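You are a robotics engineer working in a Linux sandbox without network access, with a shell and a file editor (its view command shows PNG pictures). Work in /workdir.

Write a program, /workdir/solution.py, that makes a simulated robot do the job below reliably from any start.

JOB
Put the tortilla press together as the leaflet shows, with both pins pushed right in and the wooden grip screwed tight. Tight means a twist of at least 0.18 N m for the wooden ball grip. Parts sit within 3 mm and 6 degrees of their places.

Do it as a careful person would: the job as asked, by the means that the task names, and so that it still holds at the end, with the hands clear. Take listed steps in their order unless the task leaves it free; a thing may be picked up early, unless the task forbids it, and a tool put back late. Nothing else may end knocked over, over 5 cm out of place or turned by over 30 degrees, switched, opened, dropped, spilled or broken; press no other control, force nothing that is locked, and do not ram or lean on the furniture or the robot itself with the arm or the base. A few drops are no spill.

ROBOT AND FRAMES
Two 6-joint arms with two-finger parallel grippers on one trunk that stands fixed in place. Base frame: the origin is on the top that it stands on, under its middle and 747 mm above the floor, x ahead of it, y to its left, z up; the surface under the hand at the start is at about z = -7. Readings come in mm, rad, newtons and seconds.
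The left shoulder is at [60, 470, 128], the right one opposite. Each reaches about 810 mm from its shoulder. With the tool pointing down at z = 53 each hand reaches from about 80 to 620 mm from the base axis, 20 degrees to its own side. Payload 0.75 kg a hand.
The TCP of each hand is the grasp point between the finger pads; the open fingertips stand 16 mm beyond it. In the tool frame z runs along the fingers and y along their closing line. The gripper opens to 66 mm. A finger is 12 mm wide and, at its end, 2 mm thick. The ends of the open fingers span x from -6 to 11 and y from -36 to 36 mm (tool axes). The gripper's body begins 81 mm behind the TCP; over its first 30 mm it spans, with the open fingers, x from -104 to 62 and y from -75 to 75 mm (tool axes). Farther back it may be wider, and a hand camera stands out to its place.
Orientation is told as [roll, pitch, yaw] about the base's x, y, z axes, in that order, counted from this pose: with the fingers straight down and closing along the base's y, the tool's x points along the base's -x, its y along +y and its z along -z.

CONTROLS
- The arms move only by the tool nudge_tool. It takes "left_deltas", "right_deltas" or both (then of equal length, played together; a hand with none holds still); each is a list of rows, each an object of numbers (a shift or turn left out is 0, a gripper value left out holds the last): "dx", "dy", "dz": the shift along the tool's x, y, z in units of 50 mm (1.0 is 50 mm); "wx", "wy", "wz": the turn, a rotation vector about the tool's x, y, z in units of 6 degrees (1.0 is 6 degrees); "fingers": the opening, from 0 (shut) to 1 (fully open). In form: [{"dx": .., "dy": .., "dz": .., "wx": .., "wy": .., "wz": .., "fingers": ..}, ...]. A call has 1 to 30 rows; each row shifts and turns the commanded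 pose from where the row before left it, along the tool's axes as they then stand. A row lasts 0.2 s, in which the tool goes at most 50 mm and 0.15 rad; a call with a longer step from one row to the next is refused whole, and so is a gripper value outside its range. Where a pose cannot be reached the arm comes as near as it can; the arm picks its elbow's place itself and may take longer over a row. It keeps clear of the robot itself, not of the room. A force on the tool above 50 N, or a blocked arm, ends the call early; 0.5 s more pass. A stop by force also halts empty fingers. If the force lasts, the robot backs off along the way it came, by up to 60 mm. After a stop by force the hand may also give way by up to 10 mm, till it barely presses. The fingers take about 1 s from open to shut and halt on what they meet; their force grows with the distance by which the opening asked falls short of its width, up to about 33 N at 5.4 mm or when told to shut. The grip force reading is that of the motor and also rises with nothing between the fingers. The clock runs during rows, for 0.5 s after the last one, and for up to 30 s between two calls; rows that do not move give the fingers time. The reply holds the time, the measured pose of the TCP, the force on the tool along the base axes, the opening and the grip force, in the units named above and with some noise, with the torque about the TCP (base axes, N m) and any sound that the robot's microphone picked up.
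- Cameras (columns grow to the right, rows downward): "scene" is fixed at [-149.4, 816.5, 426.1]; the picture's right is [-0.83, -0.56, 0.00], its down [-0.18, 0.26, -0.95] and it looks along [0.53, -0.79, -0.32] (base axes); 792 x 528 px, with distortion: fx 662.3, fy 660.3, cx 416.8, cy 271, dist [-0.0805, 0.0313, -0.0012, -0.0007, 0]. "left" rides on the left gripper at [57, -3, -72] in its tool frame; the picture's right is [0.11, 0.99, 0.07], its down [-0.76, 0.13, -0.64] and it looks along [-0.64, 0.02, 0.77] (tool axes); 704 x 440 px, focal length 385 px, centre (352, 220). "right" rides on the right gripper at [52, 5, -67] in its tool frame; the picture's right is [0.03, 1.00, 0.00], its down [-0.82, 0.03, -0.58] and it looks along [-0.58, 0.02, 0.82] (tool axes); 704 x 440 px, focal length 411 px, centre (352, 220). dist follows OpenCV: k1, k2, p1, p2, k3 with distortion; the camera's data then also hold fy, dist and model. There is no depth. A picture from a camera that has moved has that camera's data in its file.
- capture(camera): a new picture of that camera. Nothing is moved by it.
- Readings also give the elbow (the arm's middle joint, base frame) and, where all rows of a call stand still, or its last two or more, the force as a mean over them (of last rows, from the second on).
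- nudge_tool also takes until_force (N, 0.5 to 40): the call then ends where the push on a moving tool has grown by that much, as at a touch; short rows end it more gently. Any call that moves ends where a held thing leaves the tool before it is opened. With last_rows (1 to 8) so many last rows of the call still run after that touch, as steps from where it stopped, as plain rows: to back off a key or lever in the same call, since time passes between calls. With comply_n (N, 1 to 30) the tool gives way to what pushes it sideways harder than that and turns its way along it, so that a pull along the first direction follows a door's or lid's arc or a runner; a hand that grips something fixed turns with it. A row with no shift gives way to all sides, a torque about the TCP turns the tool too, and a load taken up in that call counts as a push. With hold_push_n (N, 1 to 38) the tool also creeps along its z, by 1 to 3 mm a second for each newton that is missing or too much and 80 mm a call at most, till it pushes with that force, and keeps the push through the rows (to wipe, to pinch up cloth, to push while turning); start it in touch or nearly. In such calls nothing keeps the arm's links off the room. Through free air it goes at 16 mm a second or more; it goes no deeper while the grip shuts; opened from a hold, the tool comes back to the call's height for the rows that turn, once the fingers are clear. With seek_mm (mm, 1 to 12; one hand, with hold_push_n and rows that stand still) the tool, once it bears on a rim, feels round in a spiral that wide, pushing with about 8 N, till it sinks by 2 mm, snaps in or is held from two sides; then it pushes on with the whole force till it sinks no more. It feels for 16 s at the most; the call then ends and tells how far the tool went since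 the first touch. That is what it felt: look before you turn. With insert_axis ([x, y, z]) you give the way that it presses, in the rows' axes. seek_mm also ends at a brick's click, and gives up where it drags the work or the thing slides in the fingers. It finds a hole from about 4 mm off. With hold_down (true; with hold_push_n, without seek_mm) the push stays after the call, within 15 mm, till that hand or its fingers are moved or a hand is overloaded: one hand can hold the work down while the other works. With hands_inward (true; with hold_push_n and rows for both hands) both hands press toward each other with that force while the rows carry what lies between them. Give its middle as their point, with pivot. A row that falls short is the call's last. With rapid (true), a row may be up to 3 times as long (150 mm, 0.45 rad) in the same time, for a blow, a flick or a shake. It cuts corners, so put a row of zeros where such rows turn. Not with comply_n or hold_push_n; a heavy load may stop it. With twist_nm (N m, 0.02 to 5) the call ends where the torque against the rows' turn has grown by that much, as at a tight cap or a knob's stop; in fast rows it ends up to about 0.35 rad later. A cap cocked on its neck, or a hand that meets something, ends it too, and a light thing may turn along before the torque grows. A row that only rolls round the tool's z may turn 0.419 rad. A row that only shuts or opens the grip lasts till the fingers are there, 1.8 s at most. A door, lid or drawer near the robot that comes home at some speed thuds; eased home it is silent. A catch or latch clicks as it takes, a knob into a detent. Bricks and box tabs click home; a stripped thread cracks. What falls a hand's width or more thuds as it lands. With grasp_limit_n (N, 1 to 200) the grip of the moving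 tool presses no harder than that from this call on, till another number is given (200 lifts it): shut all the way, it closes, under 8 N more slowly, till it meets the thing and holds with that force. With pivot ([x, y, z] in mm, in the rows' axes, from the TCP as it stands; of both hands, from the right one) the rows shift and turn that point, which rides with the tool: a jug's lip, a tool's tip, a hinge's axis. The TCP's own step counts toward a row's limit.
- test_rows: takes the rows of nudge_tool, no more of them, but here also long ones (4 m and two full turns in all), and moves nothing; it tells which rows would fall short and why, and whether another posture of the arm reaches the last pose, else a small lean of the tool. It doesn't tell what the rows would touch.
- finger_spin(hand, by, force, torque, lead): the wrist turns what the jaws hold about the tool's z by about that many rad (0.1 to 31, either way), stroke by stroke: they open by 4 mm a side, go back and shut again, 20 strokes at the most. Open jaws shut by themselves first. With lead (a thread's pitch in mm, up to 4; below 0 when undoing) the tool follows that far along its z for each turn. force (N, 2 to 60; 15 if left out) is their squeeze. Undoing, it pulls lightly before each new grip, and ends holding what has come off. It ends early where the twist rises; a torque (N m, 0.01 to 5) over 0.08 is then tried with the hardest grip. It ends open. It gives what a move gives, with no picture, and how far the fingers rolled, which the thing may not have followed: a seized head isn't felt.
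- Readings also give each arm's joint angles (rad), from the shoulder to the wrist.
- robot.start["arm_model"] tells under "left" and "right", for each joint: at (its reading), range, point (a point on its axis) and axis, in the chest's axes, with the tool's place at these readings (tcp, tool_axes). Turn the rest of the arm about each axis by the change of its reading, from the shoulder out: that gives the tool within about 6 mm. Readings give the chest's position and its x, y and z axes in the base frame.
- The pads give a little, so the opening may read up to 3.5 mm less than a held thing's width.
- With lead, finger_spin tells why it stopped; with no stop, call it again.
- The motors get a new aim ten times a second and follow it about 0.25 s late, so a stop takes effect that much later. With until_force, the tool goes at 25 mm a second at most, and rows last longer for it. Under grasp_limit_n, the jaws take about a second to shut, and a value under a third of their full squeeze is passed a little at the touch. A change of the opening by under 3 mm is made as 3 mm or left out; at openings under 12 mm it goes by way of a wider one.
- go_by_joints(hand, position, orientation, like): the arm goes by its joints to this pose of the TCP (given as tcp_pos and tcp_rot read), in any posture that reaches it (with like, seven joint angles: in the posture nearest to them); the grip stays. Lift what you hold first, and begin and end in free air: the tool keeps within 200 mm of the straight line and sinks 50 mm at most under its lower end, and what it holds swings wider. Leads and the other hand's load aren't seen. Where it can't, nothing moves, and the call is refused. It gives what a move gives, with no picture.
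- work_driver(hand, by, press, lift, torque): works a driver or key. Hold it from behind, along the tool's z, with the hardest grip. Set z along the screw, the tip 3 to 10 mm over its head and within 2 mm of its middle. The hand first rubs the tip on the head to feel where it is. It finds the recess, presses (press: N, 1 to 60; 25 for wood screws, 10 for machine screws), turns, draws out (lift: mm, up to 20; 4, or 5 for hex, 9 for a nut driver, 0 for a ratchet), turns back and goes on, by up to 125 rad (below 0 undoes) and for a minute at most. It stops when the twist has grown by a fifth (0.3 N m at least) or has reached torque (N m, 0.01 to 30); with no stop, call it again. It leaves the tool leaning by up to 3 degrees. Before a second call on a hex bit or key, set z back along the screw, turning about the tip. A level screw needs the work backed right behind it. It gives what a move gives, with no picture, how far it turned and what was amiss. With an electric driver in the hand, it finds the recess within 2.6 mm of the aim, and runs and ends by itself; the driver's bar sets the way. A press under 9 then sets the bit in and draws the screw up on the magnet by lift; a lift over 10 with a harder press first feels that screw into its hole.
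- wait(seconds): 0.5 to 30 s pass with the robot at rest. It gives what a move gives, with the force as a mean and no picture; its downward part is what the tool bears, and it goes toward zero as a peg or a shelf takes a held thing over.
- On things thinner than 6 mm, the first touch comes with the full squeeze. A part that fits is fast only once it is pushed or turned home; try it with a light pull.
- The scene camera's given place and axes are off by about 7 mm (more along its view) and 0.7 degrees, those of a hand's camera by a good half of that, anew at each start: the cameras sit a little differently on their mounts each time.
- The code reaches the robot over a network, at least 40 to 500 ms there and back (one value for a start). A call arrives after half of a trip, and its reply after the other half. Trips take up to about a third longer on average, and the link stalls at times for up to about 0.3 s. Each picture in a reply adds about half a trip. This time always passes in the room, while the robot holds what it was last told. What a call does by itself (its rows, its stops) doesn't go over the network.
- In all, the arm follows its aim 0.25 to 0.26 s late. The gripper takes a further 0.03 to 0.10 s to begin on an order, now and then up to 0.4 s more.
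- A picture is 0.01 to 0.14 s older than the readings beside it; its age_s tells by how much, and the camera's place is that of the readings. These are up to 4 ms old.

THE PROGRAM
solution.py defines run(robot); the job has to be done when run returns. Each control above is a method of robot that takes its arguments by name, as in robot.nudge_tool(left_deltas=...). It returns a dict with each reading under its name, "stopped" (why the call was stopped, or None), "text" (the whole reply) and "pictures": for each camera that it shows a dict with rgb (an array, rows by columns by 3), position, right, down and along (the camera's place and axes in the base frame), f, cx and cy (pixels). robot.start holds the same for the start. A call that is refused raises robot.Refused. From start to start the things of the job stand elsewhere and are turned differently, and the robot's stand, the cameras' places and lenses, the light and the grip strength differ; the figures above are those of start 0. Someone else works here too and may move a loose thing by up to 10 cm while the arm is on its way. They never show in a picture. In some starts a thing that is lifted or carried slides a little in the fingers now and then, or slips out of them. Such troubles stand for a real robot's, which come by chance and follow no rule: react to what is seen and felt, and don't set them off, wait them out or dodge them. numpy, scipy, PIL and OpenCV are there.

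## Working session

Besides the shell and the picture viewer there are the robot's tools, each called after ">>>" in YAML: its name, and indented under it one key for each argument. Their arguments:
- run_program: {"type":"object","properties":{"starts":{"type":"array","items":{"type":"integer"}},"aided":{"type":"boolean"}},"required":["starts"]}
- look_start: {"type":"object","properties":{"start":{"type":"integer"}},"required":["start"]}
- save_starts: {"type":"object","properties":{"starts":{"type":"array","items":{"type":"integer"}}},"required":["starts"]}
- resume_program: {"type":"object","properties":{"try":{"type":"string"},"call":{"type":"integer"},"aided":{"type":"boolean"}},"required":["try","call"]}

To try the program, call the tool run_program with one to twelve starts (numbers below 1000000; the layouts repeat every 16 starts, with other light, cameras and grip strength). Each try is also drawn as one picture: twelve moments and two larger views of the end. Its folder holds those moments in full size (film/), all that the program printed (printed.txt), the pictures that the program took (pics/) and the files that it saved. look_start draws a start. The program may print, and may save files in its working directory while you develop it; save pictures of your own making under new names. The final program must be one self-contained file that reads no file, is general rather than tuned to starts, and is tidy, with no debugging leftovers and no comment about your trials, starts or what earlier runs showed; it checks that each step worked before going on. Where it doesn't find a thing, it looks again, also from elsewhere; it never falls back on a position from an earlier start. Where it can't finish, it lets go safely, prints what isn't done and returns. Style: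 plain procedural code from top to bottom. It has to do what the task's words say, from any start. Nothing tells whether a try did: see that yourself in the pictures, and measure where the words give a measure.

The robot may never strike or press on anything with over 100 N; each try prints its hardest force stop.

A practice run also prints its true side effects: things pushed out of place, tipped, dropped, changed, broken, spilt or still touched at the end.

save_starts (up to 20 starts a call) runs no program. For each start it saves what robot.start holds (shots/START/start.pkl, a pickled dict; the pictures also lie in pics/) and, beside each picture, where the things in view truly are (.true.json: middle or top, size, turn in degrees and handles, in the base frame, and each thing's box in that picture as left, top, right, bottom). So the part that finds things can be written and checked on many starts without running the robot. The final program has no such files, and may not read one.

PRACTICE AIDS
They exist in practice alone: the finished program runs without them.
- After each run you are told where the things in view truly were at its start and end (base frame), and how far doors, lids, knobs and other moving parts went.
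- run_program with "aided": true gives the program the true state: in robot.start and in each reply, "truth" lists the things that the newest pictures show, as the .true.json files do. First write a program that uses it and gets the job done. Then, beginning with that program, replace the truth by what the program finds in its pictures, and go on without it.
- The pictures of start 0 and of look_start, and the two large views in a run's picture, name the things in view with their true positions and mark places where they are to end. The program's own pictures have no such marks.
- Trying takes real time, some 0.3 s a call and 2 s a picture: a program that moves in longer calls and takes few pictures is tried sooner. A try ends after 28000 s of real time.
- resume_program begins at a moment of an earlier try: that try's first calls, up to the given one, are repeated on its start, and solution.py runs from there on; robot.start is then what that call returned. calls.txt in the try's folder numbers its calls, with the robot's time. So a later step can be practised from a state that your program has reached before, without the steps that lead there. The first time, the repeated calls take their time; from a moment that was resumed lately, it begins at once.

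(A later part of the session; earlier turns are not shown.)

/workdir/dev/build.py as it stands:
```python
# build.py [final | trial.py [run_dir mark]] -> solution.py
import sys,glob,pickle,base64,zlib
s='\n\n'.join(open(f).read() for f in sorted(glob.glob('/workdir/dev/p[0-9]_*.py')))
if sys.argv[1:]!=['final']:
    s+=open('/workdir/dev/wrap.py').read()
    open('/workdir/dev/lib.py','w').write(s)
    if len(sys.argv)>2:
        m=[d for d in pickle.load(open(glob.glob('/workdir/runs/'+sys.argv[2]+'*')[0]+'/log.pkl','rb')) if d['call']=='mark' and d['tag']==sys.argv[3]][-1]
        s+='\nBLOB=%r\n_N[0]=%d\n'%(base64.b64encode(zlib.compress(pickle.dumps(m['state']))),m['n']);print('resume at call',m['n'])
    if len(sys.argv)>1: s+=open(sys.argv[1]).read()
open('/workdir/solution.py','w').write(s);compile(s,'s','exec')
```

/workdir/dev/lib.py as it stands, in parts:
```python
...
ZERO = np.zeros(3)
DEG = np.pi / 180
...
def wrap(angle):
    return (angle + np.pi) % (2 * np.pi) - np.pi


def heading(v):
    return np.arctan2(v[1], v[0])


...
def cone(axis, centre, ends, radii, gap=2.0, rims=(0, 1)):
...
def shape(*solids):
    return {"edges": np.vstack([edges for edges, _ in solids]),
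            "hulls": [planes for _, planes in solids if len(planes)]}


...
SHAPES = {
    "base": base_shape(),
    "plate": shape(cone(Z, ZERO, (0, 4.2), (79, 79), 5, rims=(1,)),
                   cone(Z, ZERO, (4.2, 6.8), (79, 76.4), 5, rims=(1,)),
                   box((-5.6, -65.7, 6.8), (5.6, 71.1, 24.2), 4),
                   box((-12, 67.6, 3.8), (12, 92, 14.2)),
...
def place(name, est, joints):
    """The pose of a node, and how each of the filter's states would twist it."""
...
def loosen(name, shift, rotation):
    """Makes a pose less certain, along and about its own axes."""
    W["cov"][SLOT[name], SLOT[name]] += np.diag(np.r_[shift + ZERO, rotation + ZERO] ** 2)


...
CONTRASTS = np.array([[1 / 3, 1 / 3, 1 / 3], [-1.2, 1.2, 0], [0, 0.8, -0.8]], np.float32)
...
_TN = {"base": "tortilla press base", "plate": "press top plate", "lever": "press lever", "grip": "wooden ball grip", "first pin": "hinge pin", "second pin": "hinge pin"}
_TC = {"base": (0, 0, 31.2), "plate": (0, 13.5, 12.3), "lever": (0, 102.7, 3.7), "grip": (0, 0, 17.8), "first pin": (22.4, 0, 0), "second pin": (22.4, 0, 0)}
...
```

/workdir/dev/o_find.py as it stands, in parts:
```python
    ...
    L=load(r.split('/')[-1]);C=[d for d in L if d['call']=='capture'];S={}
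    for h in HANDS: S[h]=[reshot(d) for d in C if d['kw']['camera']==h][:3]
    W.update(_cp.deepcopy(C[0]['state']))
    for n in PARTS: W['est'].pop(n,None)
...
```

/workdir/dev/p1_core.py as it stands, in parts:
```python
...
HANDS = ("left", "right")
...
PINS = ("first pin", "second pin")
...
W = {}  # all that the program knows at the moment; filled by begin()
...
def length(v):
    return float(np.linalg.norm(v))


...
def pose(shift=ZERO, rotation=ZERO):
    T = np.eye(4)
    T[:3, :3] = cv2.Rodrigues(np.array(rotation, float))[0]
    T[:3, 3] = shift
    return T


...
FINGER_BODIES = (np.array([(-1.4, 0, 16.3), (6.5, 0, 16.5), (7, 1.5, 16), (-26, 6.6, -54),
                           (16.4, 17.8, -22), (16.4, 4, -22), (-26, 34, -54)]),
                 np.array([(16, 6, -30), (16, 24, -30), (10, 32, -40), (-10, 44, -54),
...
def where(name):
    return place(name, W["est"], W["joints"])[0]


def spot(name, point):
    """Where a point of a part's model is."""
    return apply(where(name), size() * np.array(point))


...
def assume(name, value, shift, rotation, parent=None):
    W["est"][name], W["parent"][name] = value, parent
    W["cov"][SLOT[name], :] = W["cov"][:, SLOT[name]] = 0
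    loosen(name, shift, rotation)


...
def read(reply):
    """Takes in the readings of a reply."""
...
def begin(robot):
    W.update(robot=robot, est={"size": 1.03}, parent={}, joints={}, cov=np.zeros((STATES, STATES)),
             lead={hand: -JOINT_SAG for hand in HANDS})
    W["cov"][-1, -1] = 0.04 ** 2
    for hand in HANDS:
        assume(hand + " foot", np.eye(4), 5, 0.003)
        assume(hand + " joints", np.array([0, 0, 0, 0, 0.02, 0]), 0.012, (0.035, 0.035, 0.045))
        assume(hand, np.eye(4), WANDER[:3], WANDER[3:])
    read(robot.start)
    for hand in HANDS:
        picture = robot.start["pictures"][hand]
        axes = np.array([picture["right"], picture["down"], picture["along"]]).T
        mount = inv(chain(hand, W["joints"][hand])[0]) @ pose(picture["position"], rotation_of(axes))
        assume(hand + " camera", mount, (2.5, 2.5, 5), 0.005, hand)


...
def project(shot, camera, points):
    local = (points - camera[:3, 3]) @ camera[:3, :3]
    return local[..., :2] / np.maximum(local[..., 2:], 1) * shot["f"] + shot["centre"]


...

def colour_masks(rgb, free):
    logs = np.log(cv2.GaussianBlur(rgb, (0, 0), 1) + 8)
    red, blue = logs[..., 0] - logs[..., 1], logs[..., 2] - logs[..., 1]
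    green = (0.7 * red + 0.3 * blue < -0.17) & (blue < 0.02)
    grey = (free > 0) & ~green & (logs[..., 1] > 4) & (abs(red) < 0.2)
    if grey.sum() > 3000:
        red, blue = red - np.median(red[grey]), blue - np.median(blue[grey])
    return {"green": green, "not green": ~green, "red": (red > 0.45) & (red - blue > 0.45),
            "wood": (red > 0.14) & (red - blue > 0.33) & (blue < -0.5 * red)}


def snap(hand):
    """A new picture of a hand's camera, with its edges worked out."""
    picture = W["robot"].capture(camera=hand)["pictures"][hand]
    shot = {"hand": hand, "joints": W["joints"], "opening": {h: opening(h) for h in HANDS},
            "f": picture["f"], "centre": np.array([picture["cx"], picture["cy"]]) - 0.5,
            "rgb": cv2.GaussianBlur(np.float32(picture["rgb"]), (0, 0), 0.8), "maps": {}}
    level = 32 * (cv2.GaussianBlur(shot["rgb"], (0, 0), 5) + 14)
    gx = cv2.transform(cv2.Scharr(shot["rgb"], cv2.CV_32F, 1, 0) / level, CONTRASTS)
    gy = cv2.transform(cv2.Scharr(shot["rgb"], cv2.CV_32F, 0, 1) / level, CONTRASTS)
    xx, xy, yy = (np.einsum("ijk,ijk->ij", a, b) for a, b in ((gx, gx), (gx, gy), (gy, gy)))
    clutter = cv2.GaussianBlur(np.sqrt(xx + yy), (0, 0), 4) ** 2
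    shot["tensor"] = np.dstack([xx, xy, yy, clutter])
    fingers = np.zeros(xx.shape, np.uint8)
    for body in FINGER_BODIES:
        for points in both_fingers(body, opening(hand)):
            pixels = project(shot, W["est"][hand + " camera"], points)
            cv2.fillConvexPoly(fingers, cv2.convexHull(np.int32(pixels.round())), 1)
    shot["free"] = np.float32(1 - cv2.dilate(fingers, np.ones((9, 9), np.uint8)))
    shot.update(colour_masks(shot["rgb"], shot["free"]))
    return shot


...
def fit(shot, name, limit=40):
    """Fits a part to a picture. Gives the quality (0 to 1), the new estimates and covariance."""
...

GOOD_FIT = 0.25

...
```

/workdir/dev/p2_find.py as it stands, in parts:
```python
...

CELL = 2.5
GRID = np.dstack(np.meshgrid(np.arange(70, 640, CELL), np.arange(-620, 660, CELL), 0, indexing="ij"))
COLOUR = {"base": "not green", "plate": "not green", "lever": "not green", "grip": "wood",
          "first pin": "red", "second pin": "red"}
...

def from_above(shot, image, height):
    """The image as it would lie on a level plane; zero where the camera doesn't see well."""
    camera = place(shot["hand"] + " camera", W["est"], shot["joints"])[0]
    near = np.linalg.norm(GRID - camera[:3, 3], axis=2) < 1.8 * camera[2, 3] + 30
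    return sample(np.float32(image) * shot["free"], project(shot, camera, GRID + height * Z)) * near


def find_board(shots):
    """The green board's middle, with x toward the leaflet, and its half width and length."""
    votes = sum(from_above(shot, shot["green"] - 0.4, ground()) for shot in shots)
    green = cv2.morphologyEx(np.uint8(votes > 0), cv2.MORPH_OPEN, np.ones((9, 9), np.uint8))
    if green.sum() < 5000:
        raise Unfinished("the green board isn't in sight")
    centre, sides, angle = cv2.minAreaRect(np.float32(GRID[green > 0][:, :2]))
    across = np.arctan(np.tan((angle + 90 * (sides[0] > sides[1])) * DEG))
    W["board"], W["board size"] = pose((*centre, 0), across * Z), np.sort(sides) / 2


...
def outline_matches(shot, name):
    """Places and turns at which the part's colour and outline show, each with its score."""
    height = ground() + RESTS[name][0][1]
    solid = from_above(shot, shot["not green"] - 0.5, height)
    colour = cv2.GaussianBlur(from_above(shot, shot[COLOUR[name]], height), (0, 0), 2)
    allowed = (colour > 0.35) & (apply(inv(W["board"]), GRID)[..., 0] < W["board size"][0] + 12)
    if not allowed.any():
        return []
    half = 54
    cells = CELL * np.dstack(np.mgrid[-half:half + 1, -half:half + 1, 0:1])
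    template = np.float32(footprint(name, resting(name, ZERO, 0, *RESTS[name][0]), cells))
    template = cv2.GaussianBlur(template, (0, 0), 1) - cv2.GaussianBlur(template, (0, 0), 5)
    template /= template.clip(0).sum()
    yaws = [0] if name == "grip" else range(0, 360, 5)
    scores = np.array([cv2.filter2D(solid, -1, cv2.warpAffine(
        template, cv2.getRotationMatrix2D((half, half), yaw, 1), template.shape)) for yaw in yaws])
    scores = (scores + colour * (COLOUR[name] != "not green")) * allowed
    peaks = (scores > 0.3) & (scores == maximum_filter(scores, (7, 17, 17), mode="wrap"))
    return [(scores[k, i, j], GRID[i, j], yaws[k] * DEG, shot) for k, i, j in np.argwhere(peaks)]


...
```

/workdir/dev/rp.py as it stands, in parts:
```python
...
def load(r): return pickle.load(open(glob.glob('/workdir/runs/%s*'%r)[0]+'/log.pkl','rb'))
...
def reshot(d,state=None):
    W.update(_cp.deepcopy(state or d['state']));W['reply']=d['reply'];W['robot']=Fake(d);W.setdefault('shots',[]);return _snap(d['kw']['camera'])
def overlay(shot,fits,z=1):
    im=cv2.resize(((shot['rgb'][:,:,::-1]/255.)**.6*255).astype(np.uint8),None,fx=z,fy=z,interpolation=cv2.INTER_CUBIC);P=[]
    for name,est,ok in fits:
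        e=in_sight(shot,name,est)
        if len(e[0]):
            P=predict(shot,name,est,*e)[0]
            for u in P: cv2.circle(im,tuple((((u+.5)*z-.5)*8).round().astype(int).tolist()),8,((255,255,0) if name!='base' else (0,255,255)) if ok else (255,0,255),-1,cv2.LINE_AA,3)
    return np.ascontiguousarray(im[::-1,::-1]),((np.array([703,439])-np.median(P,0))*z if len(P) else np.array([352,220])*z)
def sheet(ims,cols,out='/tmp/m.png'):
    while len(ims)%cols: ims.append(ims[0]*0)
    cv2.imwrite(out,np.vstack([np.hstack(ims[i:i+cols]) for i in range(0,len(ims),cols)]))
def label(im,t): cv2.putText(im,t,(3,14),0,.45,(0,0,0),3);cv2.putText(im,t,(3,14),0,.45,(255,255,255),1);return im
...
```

```bash
cd /workdir/dev; echo "__all__=[k for k in globals() if not k.startswith('__')]" >> rp.py; python3 o_find.py
```

```text
17  bas 12 1 | lev 11 2 | fir 10 2 | sec 20 -3 | pla 10 -0 | gri 11 1 | [342.5  80.5] 3 [142.4 388.6] 12s
18  bas 6 -0 | lev 9 1 | fir 8 1 | sec 9 4 | pla 9 1 | gri 11 1 | [260.1  49.2] -11 [149.2 418.2] 12s
19  bas 7 -1 | lev 6 -0 | fir 6 -3 | sec 10 3 | pla 11 0 | gri 9 0 | [302.1  40.8] -12 [145.4 395.3] 11s
20  bas 4 0 | lev 3 0 | fir 2 1 | sec NONE | pla 6 0 | gri 8 1 | [322.5  63.8] 0 [145.  408.8] 9s
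22  bas 10 -1 | lev 9 -1 | fir 8 -2 | sec 7 -0 | pla 10 1 | gri 9 1 | [332.9  78.4] 0 [150.3 421.9] 11s
23  bas 14 -2 | lev 14 -1 | fir 12 -1 | sec NONE | pla 10 0 | gri 15 3 | [322.6 -35.7] 13 [158.6 398.7] 11s
26  bas 4 -1 | lev 6 -0 | fir 6 -3 | sec 9 -2 | pla 6 0 | gri 4 0 | [348.3  60.1] -4 [145.1 396.8] 11s
27  bas 10 -3 | lev 18 -3 | fir 24 -2 | sec 18 -4 | pla 12 1 | gri 12 0 | [264.7   7. ] -11 [160.8 403.1] 12s
28  bas NONE | lev NONE | fir NONE | sec NONE | pla 10 -1 | gri 9 0 | [275.8  32.5] -8 [146.5 409.2] 10s
30  bas 7 0 | lev 8 1 | fir 8 -1 | sec 6 2 | pla 5 0 | gri 9 4 | [329.1  38.4] -5 [141.2 399.4] 12s
31  bas 2 -1 | lev 9 -2 | fir 15 -2 | sec NONE | pla 6 -1 | gri 9 1 | [266.2 -84.8] 9 [144.9 417.7] 11s
```

```bash
cd /workdir/dev; python3 rp.py 1 010_start28:3-5 010_start20:3-5 010_start23:3 010_start31:3; python3 - <<'E'
from rp import *
import collections
Q=collections.defaultdict(list)
for r in sorted(glob.glob('/workdir/runs/010*')):
    for d in load(r.split('/')[-1]):
        for f in d.get('fits',[]): Q[f['name']].append(f['q'])
for k,v in Q.items(): print(k,len(v),np.percentile(v,[0,5,25,50,75,100])*100)
E
```

```text
right 33 [65.5 66.7 71.1 75.  76.9 79.7]
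lever 74 [21.  25.4 34.7 41.  49.  63.5]
base 91 [23.3 27.6 32.4 36.7 40.3 49.8]
plate 66 [28.8 35.7 40.6 45.5 50.3 61.4]
grip 50 [23.2 27.  35.3 43.8 47.6 53.2]
left 33 [67.  68.7 74.3 77.1 79.1 81.6]
```

View /tmp/m.png

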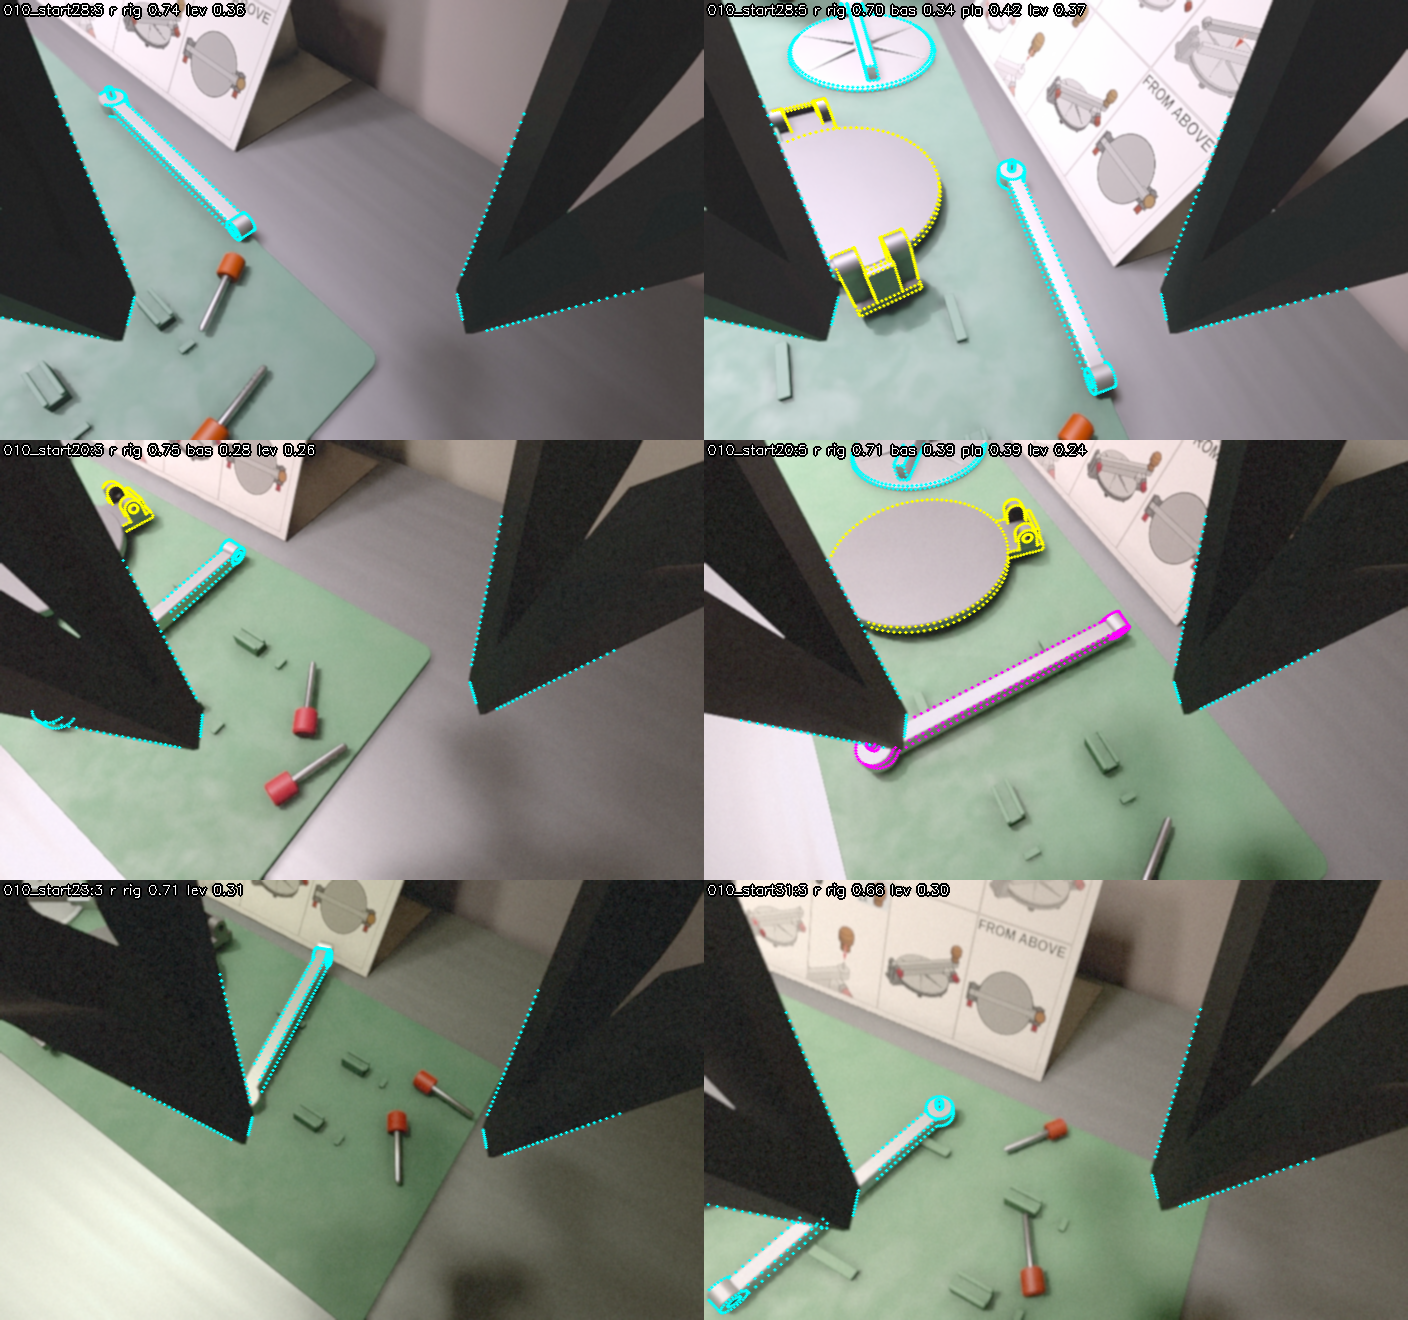

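```bash
cd /workdir; python3 - <<'E'
s=open('dev/p1_core.py').read()
a=s.index("def colour_masks");b=s.index("def snap(hand)")
s=s[:a]+s[b:]
s=s.replace('''    shot.update(colour_masks(shot["rgb"], shot["free"]))
''','''    logs = np.log(cv2.GaussianBlur(shot["rgb"], (0, 0), 1) + 8)
    shot["tint"] = logs[..., ::2] - logs[..., 1:2]
''')
s=s.replace("(16.4, 17.8, -22), (16.4, 4, -22), (-26, 34, -54)])","(16.4, 17.8, -22), (16.4, 4, -22), (16, 24, -30), (-26, 34, -54)])")
open('dev/p1_core.py','w').write(s)
s=open('dev/p2_find.py').read()
s=s.replace('''def from_above(''','''def learn_colours(hand, shots):
    """Notes how grey and the board's green look to this camera."""
    tints = np.vstack([shot["tint"][(shot["free"] > 0) & (shot["rgb"][..., 1] > 50)][::20]
                       for shot in shots])
    greenness = (tints @ GREEN).clip(-0.25, 0.6)
    divide = np.percentile(greenness, (10, 95)).mean()
    for _ in range(6):
        grey = greenness < divide
        divide = 0.55 * np.median(greenness[grey]) + 0.45 * np.median(greenness[~grey])
    W["colours"][hand] = np.median(tints[grey], 0), divide


def coloured(shot, colour):
    grey, divide = W["colours"][shot["hand"]]
    red, blue = np.moveaxis(shot["tint"] - grey, 2, 0)
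    if colour == "red":
        return (red > 0.4) & (red - blue > 0.35)
    if colour == "wood":
        return (red > 0.12) & (red - blue > 0.3) & (blue < -0.5 * red)
    return (shot["tint"] @ GREEN > divide) == (colour == "green")


def from_above(''')
s=s.replace('CELL = 2.5','GREEN = np.array([-0.7, -0.3])\nCELL = 2.5')
s=s.replace('shot["green"]','coloured(shot, "green")').replace('shot["not green"]','coloured(shot, "not green")').replace('shot[COLOUR[name]]','coloured(shot, COLOUR[name])')
open('dev/p2_find.py','w').write(s)
s=open('dev/p1_core.py').read()
s=s.replace("parent={}, joints={},","parent={}, joints={}, colours={},\n            ").replace("GOOD_FIT = 0.25","GOOD_FIT = 0.18")
open('dev/p1_core.py','w').write(s)
s=open('dev/o_find.py').read()
s=s.replace("    for h in HANDS:\n        assume","    W['colours']={}\n    for h in HANDS:\n        learn_colours(h,S[h]);assume")
open('dev/o_find.py','w').write(s)
E
python3 dev/build.py; cd dev; (python3 o_find.py 20 23 27 28 31 &
cat > o_false.py <<'E'
from rp import *
import collections
Q=collections.defaultdict(list);rg=np.random.default_rng(0);ims=[]
for r in sorted(glob.glob('/workdir/runs/010*')):
    L=load(r.split('/')[-1]);C=[d for d in L if d['call']=='capture']
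    for h in HANDS:
        for d in [d for d in C if d['kw']['camera']==h][3:]:
            s=reshot(d)
            if d['fits']: n=d['fits'][0]['name']
            else: n=min(PINS,key=lambda n:length(project(s,where(h+' camera'),spot(n,_TC[n]))-(352,150)))
            q,est,_=fit(s,n);Q[n[-5:],'true'].append(q);T=where(n)
            if n in PINS and len(ims)<24 and rg.random()<.6:
                im,c=overlay(s,[(n,est,1)],2);ims.append(label(cv2.getRectSubPix(im,(260,240),tuple(map(float,c))),'%s:%d %.2f'%(r[-2:],d['n'],q)))
            for k in range(3):
                a=rg.uniform(0,7);assume(n,pose(rg.uniform(40,80)*np.array([np.cos(a),np.sin(a),0]))@T,3,.02)
                Q[n[-5:],'false'].append(fit(s,n)[0])
for k,v in Q.items(): print(k,len(v),np.percentile(v,[0,5,25,50,75,95,100])*100)
sheet(ims,6)
E
python3 o_false.py; wait)
```

```text
('base', 'true') 44 [29.8 30.6 34.7 38.2 45.2 48.9 49.3]
('base', 'false') 132 [ 0.6  1.8  3.2  5.   6.8 12.3 14.5]
('plate', 'true') 22 [40.6 43.8 47.3 50.6 54.3 58.5 60.3]
('plate', 'false') 66 [ 1.4  2.7  4.5  7.4 14.  19.4 26.4]
('grip', 'true') 22 [40.8 41.9 43.8 47.3 49.8 51.8 52.6]
('grip', 'false') 66 [ 0.4  1.2  3.6  5.1  6.5 11.2 15.1]
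('lever', 'true') 22 [27.2 29.2 39.4 47.3 54.  61.4 63.2]
('lever', 'false') 66 [ 1.5  3.5  9.9 16.4 25.2 31.7 40.5]
('t pin', 'true') 20 [20.4 25.7 29.9 33.1 35.  38.1 38.9]
('t pin', 'false') 60 [ 1.1  1.9  3.7  6.9  9.8 15.3 24.5]
('d pin', 'true') 24 [19.2 25.3 28.7 30.5 33.7 36.  37.6]
('d pin', 'false') 72 [ 0.   1.3  4.   7.7 11.1 16.8 26.4]
20  bas 4 0 | lev 3 0 | fir 7 1 | sec 4 1 | pla 7 0 | gri 9 1 | [325.   63.7] 0 [147.5 411.2] 29s
23  bas 14 -2 | lev 12 -1 | fir 8 1 | sec 11 -0 | pla 13 0 | gri 16 3 | [321.1 -33.7] 13 [158.7 396.5] 40s
27  bas 9 -1 | lev 8 -0 | fir 10 -1 | sec 9 -1 | pla 5 0 | gri 9 1 | [262.9  -1.2] -10 [149.7 392.4] 35s
28  bas 6 -0 | lev 20 -180 | fir 6 -0 | sec 6 -2 | pla 19 -1 | gri 18 1 | [274.3  25.7] -6 [151.3 409.6] 24s
31  bas 2 -1 | lev 9 -2 | fir 15 -2 | sec 12 -0 | pla 7 -1 | gri 9 1 | [266.9 -84.3] 9 [145.7 418.5] 11s
```

View /tmp/m.png

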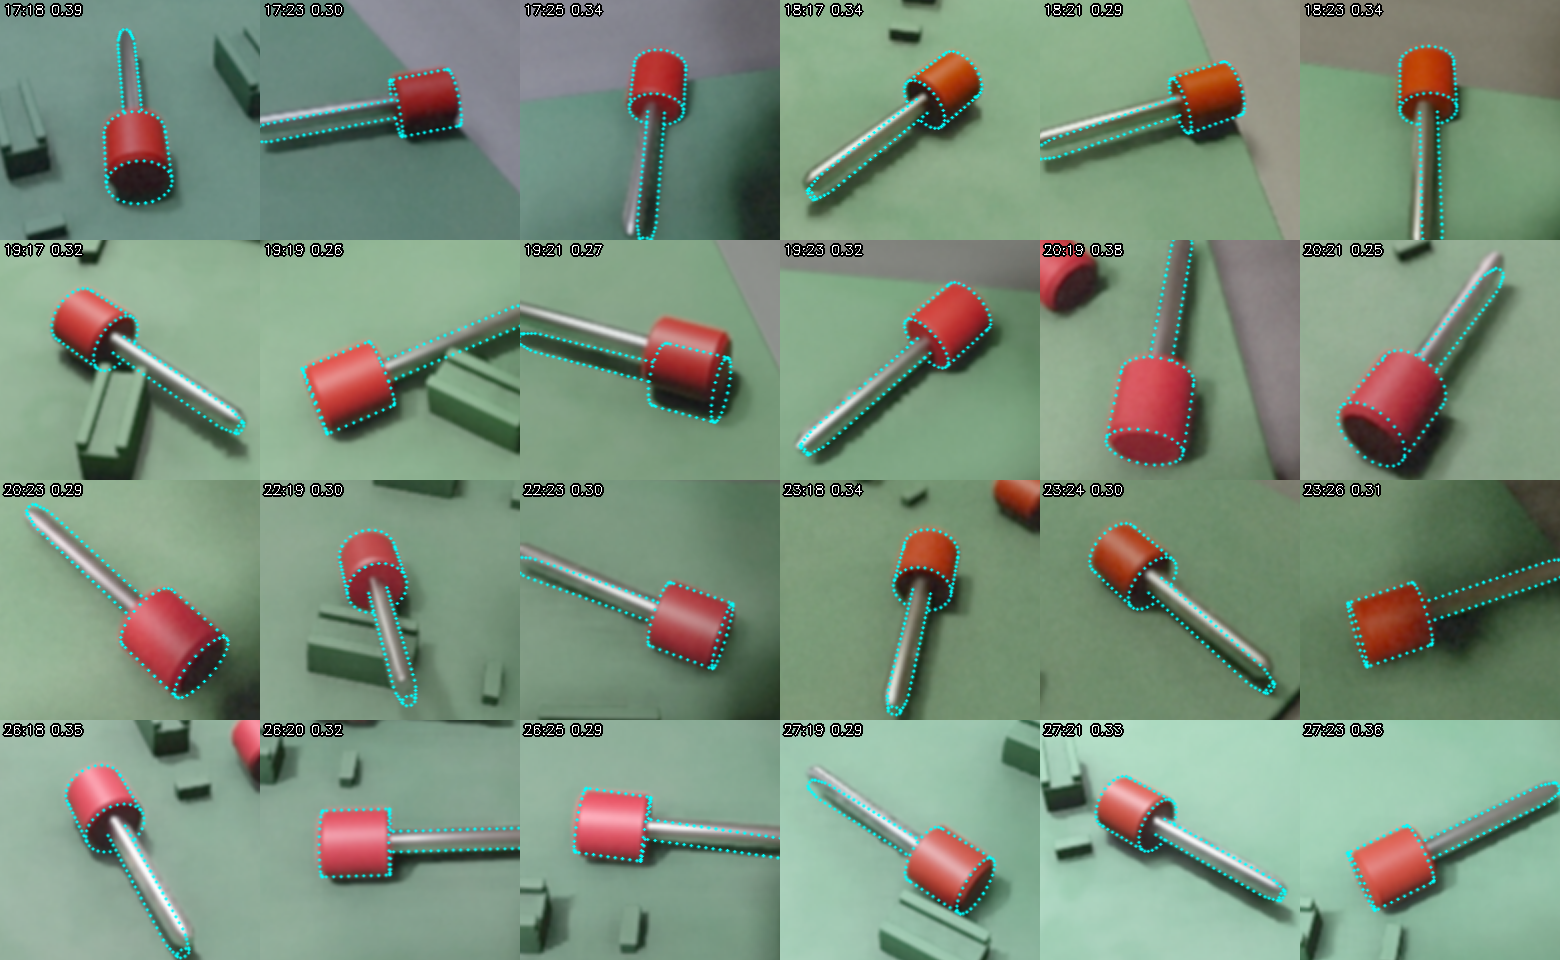

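```bash
cd /workdir/dev; cat > o_pin.py <<'E'
from rp import *
import lib
def pinshape(r): return shape(cone(X,ZERO,(-7.4,8.9),(8.7,8.7),1.5,rims=(1,)),cone(X,ZERO,(-8.9,-7.4),(7.4,8.7),1.5,rims=(0,)),cone(X,ZERO,(8.9,48.5),(r,r),rims=()),cone(X,ZERO,(48.5,53.8),(r,1.6),1.2,rims=(1,)))
runs=[(r,load(r.split('/')[-1])) for r in sorted(glob.glob('/workdir/runs/010*'))]
C0=CONTRASTS.copy()
for r_,k in eval(sys.argv[1]):
  for n in PINS: SHAPES[n]=pinshape(r_)
  lib.CONTRASTS[1:]=C0[1:]*k;E=[];ims=[];Q=[];QB=[];EL=[]
  for r,L in runs:
    C=[d for d in L if d['call']=='capture' and d['kw']['camera']=='right'][3:];P=[d for d in C if not d['fits']]
    for d in C[:2]: QB.append(fit(reshot(d),'base')[0])
    S=[reshot(d) for d in P];SL=[reshot(d) for d in C if d['fits'] and d['fits'][0]['name']=='lever'];reshot(P[-1])
    tb=[t for t in L[0]['start']['truth'] if t['name']==_TN['base']][0];dy=heading(where('base')[:3,0])/DEG-tb['yaw']
    for s in S:
        n=min(PINS,key=lambda n:length(project(s,place('right camera',W['est'],s['joints'])[0],spot(n,_TC[n]))-(352,150)))
        loosen('right',1,.004);q,W['est'],W['cov']=fit(s,n);Q.append(q)
        if len(sys.argv)>2: im,c=overlay(s,[(n,W['est'],1)],1.5);ims.append(label(cv2.getRectSubPix(im,(200,170),tuple(map(float,c))),'%s %.2f'%(r[-2:],q)))
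    for n in PINS:
        T=where(n);t=min([t for t in L[0]['start']['truth'] if t['name']==_TN[n]],key=lambda t:length(t['centre']-spot(n,_TC[n])))
        E.append((wrap((heading(T[:3,0])/DEG-dy-t['yaw']-180)*DEG)/DEG,abs(np.arcsin(T[2,0]))/DEG-t['tilt']))
  E=abs(np.array(E));print(r_,k,'yaw',np.percentile(E[:,0],[50,80,100]),'tilt',np.percentile(E[:,1],[50,80,100]),'q',np.percentile(Q,[0,50])*100,'base q',np.percentile(QB,[0,50])*100)
if ims: sheet(ims[:40],8)
E
python3 o_pin.py "[(2.7,1),(3.3,1),(3.0,2)]" & python3 o_pin.py "[(3.3,2),(3.3,3),(3.,3)]"; wait
```

```text
3.3 2 yaw [1.5 2.4 4.6] tilt [  5.7  15.5 135.8] q [20.2 29.3] base q [30.8 42.7]
3.3 3 yaw [1.3 2.1 3.7] tilt [  7.   15.2 135.9] q [21.1 29.6] base q [30.2 42.1]
3.0 3 yaw [0.8 1.7 2.6] tilt [  8.6  15.9 135.2] q [20.6 30.2] base q [30.2 42.1]
2.7 1 yaw [0.8 2.1 4. ] tilt [  7.1  16.2 143. ] q [18.1 31.7] base q [30.5 43.7]
3.3 1 yaw [1.3 3.  4.5] tilt [  7.   15.5 137. ] q [18.4 30.7] base q [30.5 43.7]
3.0 2 yaw [0.9 2.  4. ] tilt [  8.2  15.8 135.3] q [17.5 30.1] base q [30.8 42.7]
```

```bash
cd /workdir/dev; sed -i "s|abs(np.arcsin(T\[2,0\]))/DEG-t\['tilt'\]|np.arcsin(T[2,0])/DEG|; s|E=abs(np.array(E));|print(np.array(E)[:,1]);E=abs(np.array(E));|" o_pin.py; python3 o_pin.py "[(3.1,1)]" & python3 o_pin.py "[(3.1,3)]" v; wait
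```

```text
[-0.  -5.5 -6.3 -0.3 -3.1 -1.7  0.3  1.7 19.5  0.1 -9.5 -6.2 -9.6 -3.8 -0.5 -1.8  0.4 -4.3 -4.8 -6.2  1.7 -1.2]
3.1 3 yaw [1.1 1.9 2.7] tilt [ 2.5  6.2 19.5] q [21.6 29.9] base q [30.2 42.1]
[-0.5 -1.  -6.2 -2.5 -5.3 -2.9  0.4 -0.7 20.  -1.1 -8.8 -2.4 -8.3 -4.7 -0.7 -5.4  0.4 -2.5 -4.2 -2.5  1.2 -3.4]
3.1 1 yaw [0.9 2.8 3.3] tilt [ 2.5  5.4 20. ] q [19.9 31. ] base q [30.5 43.7]
```

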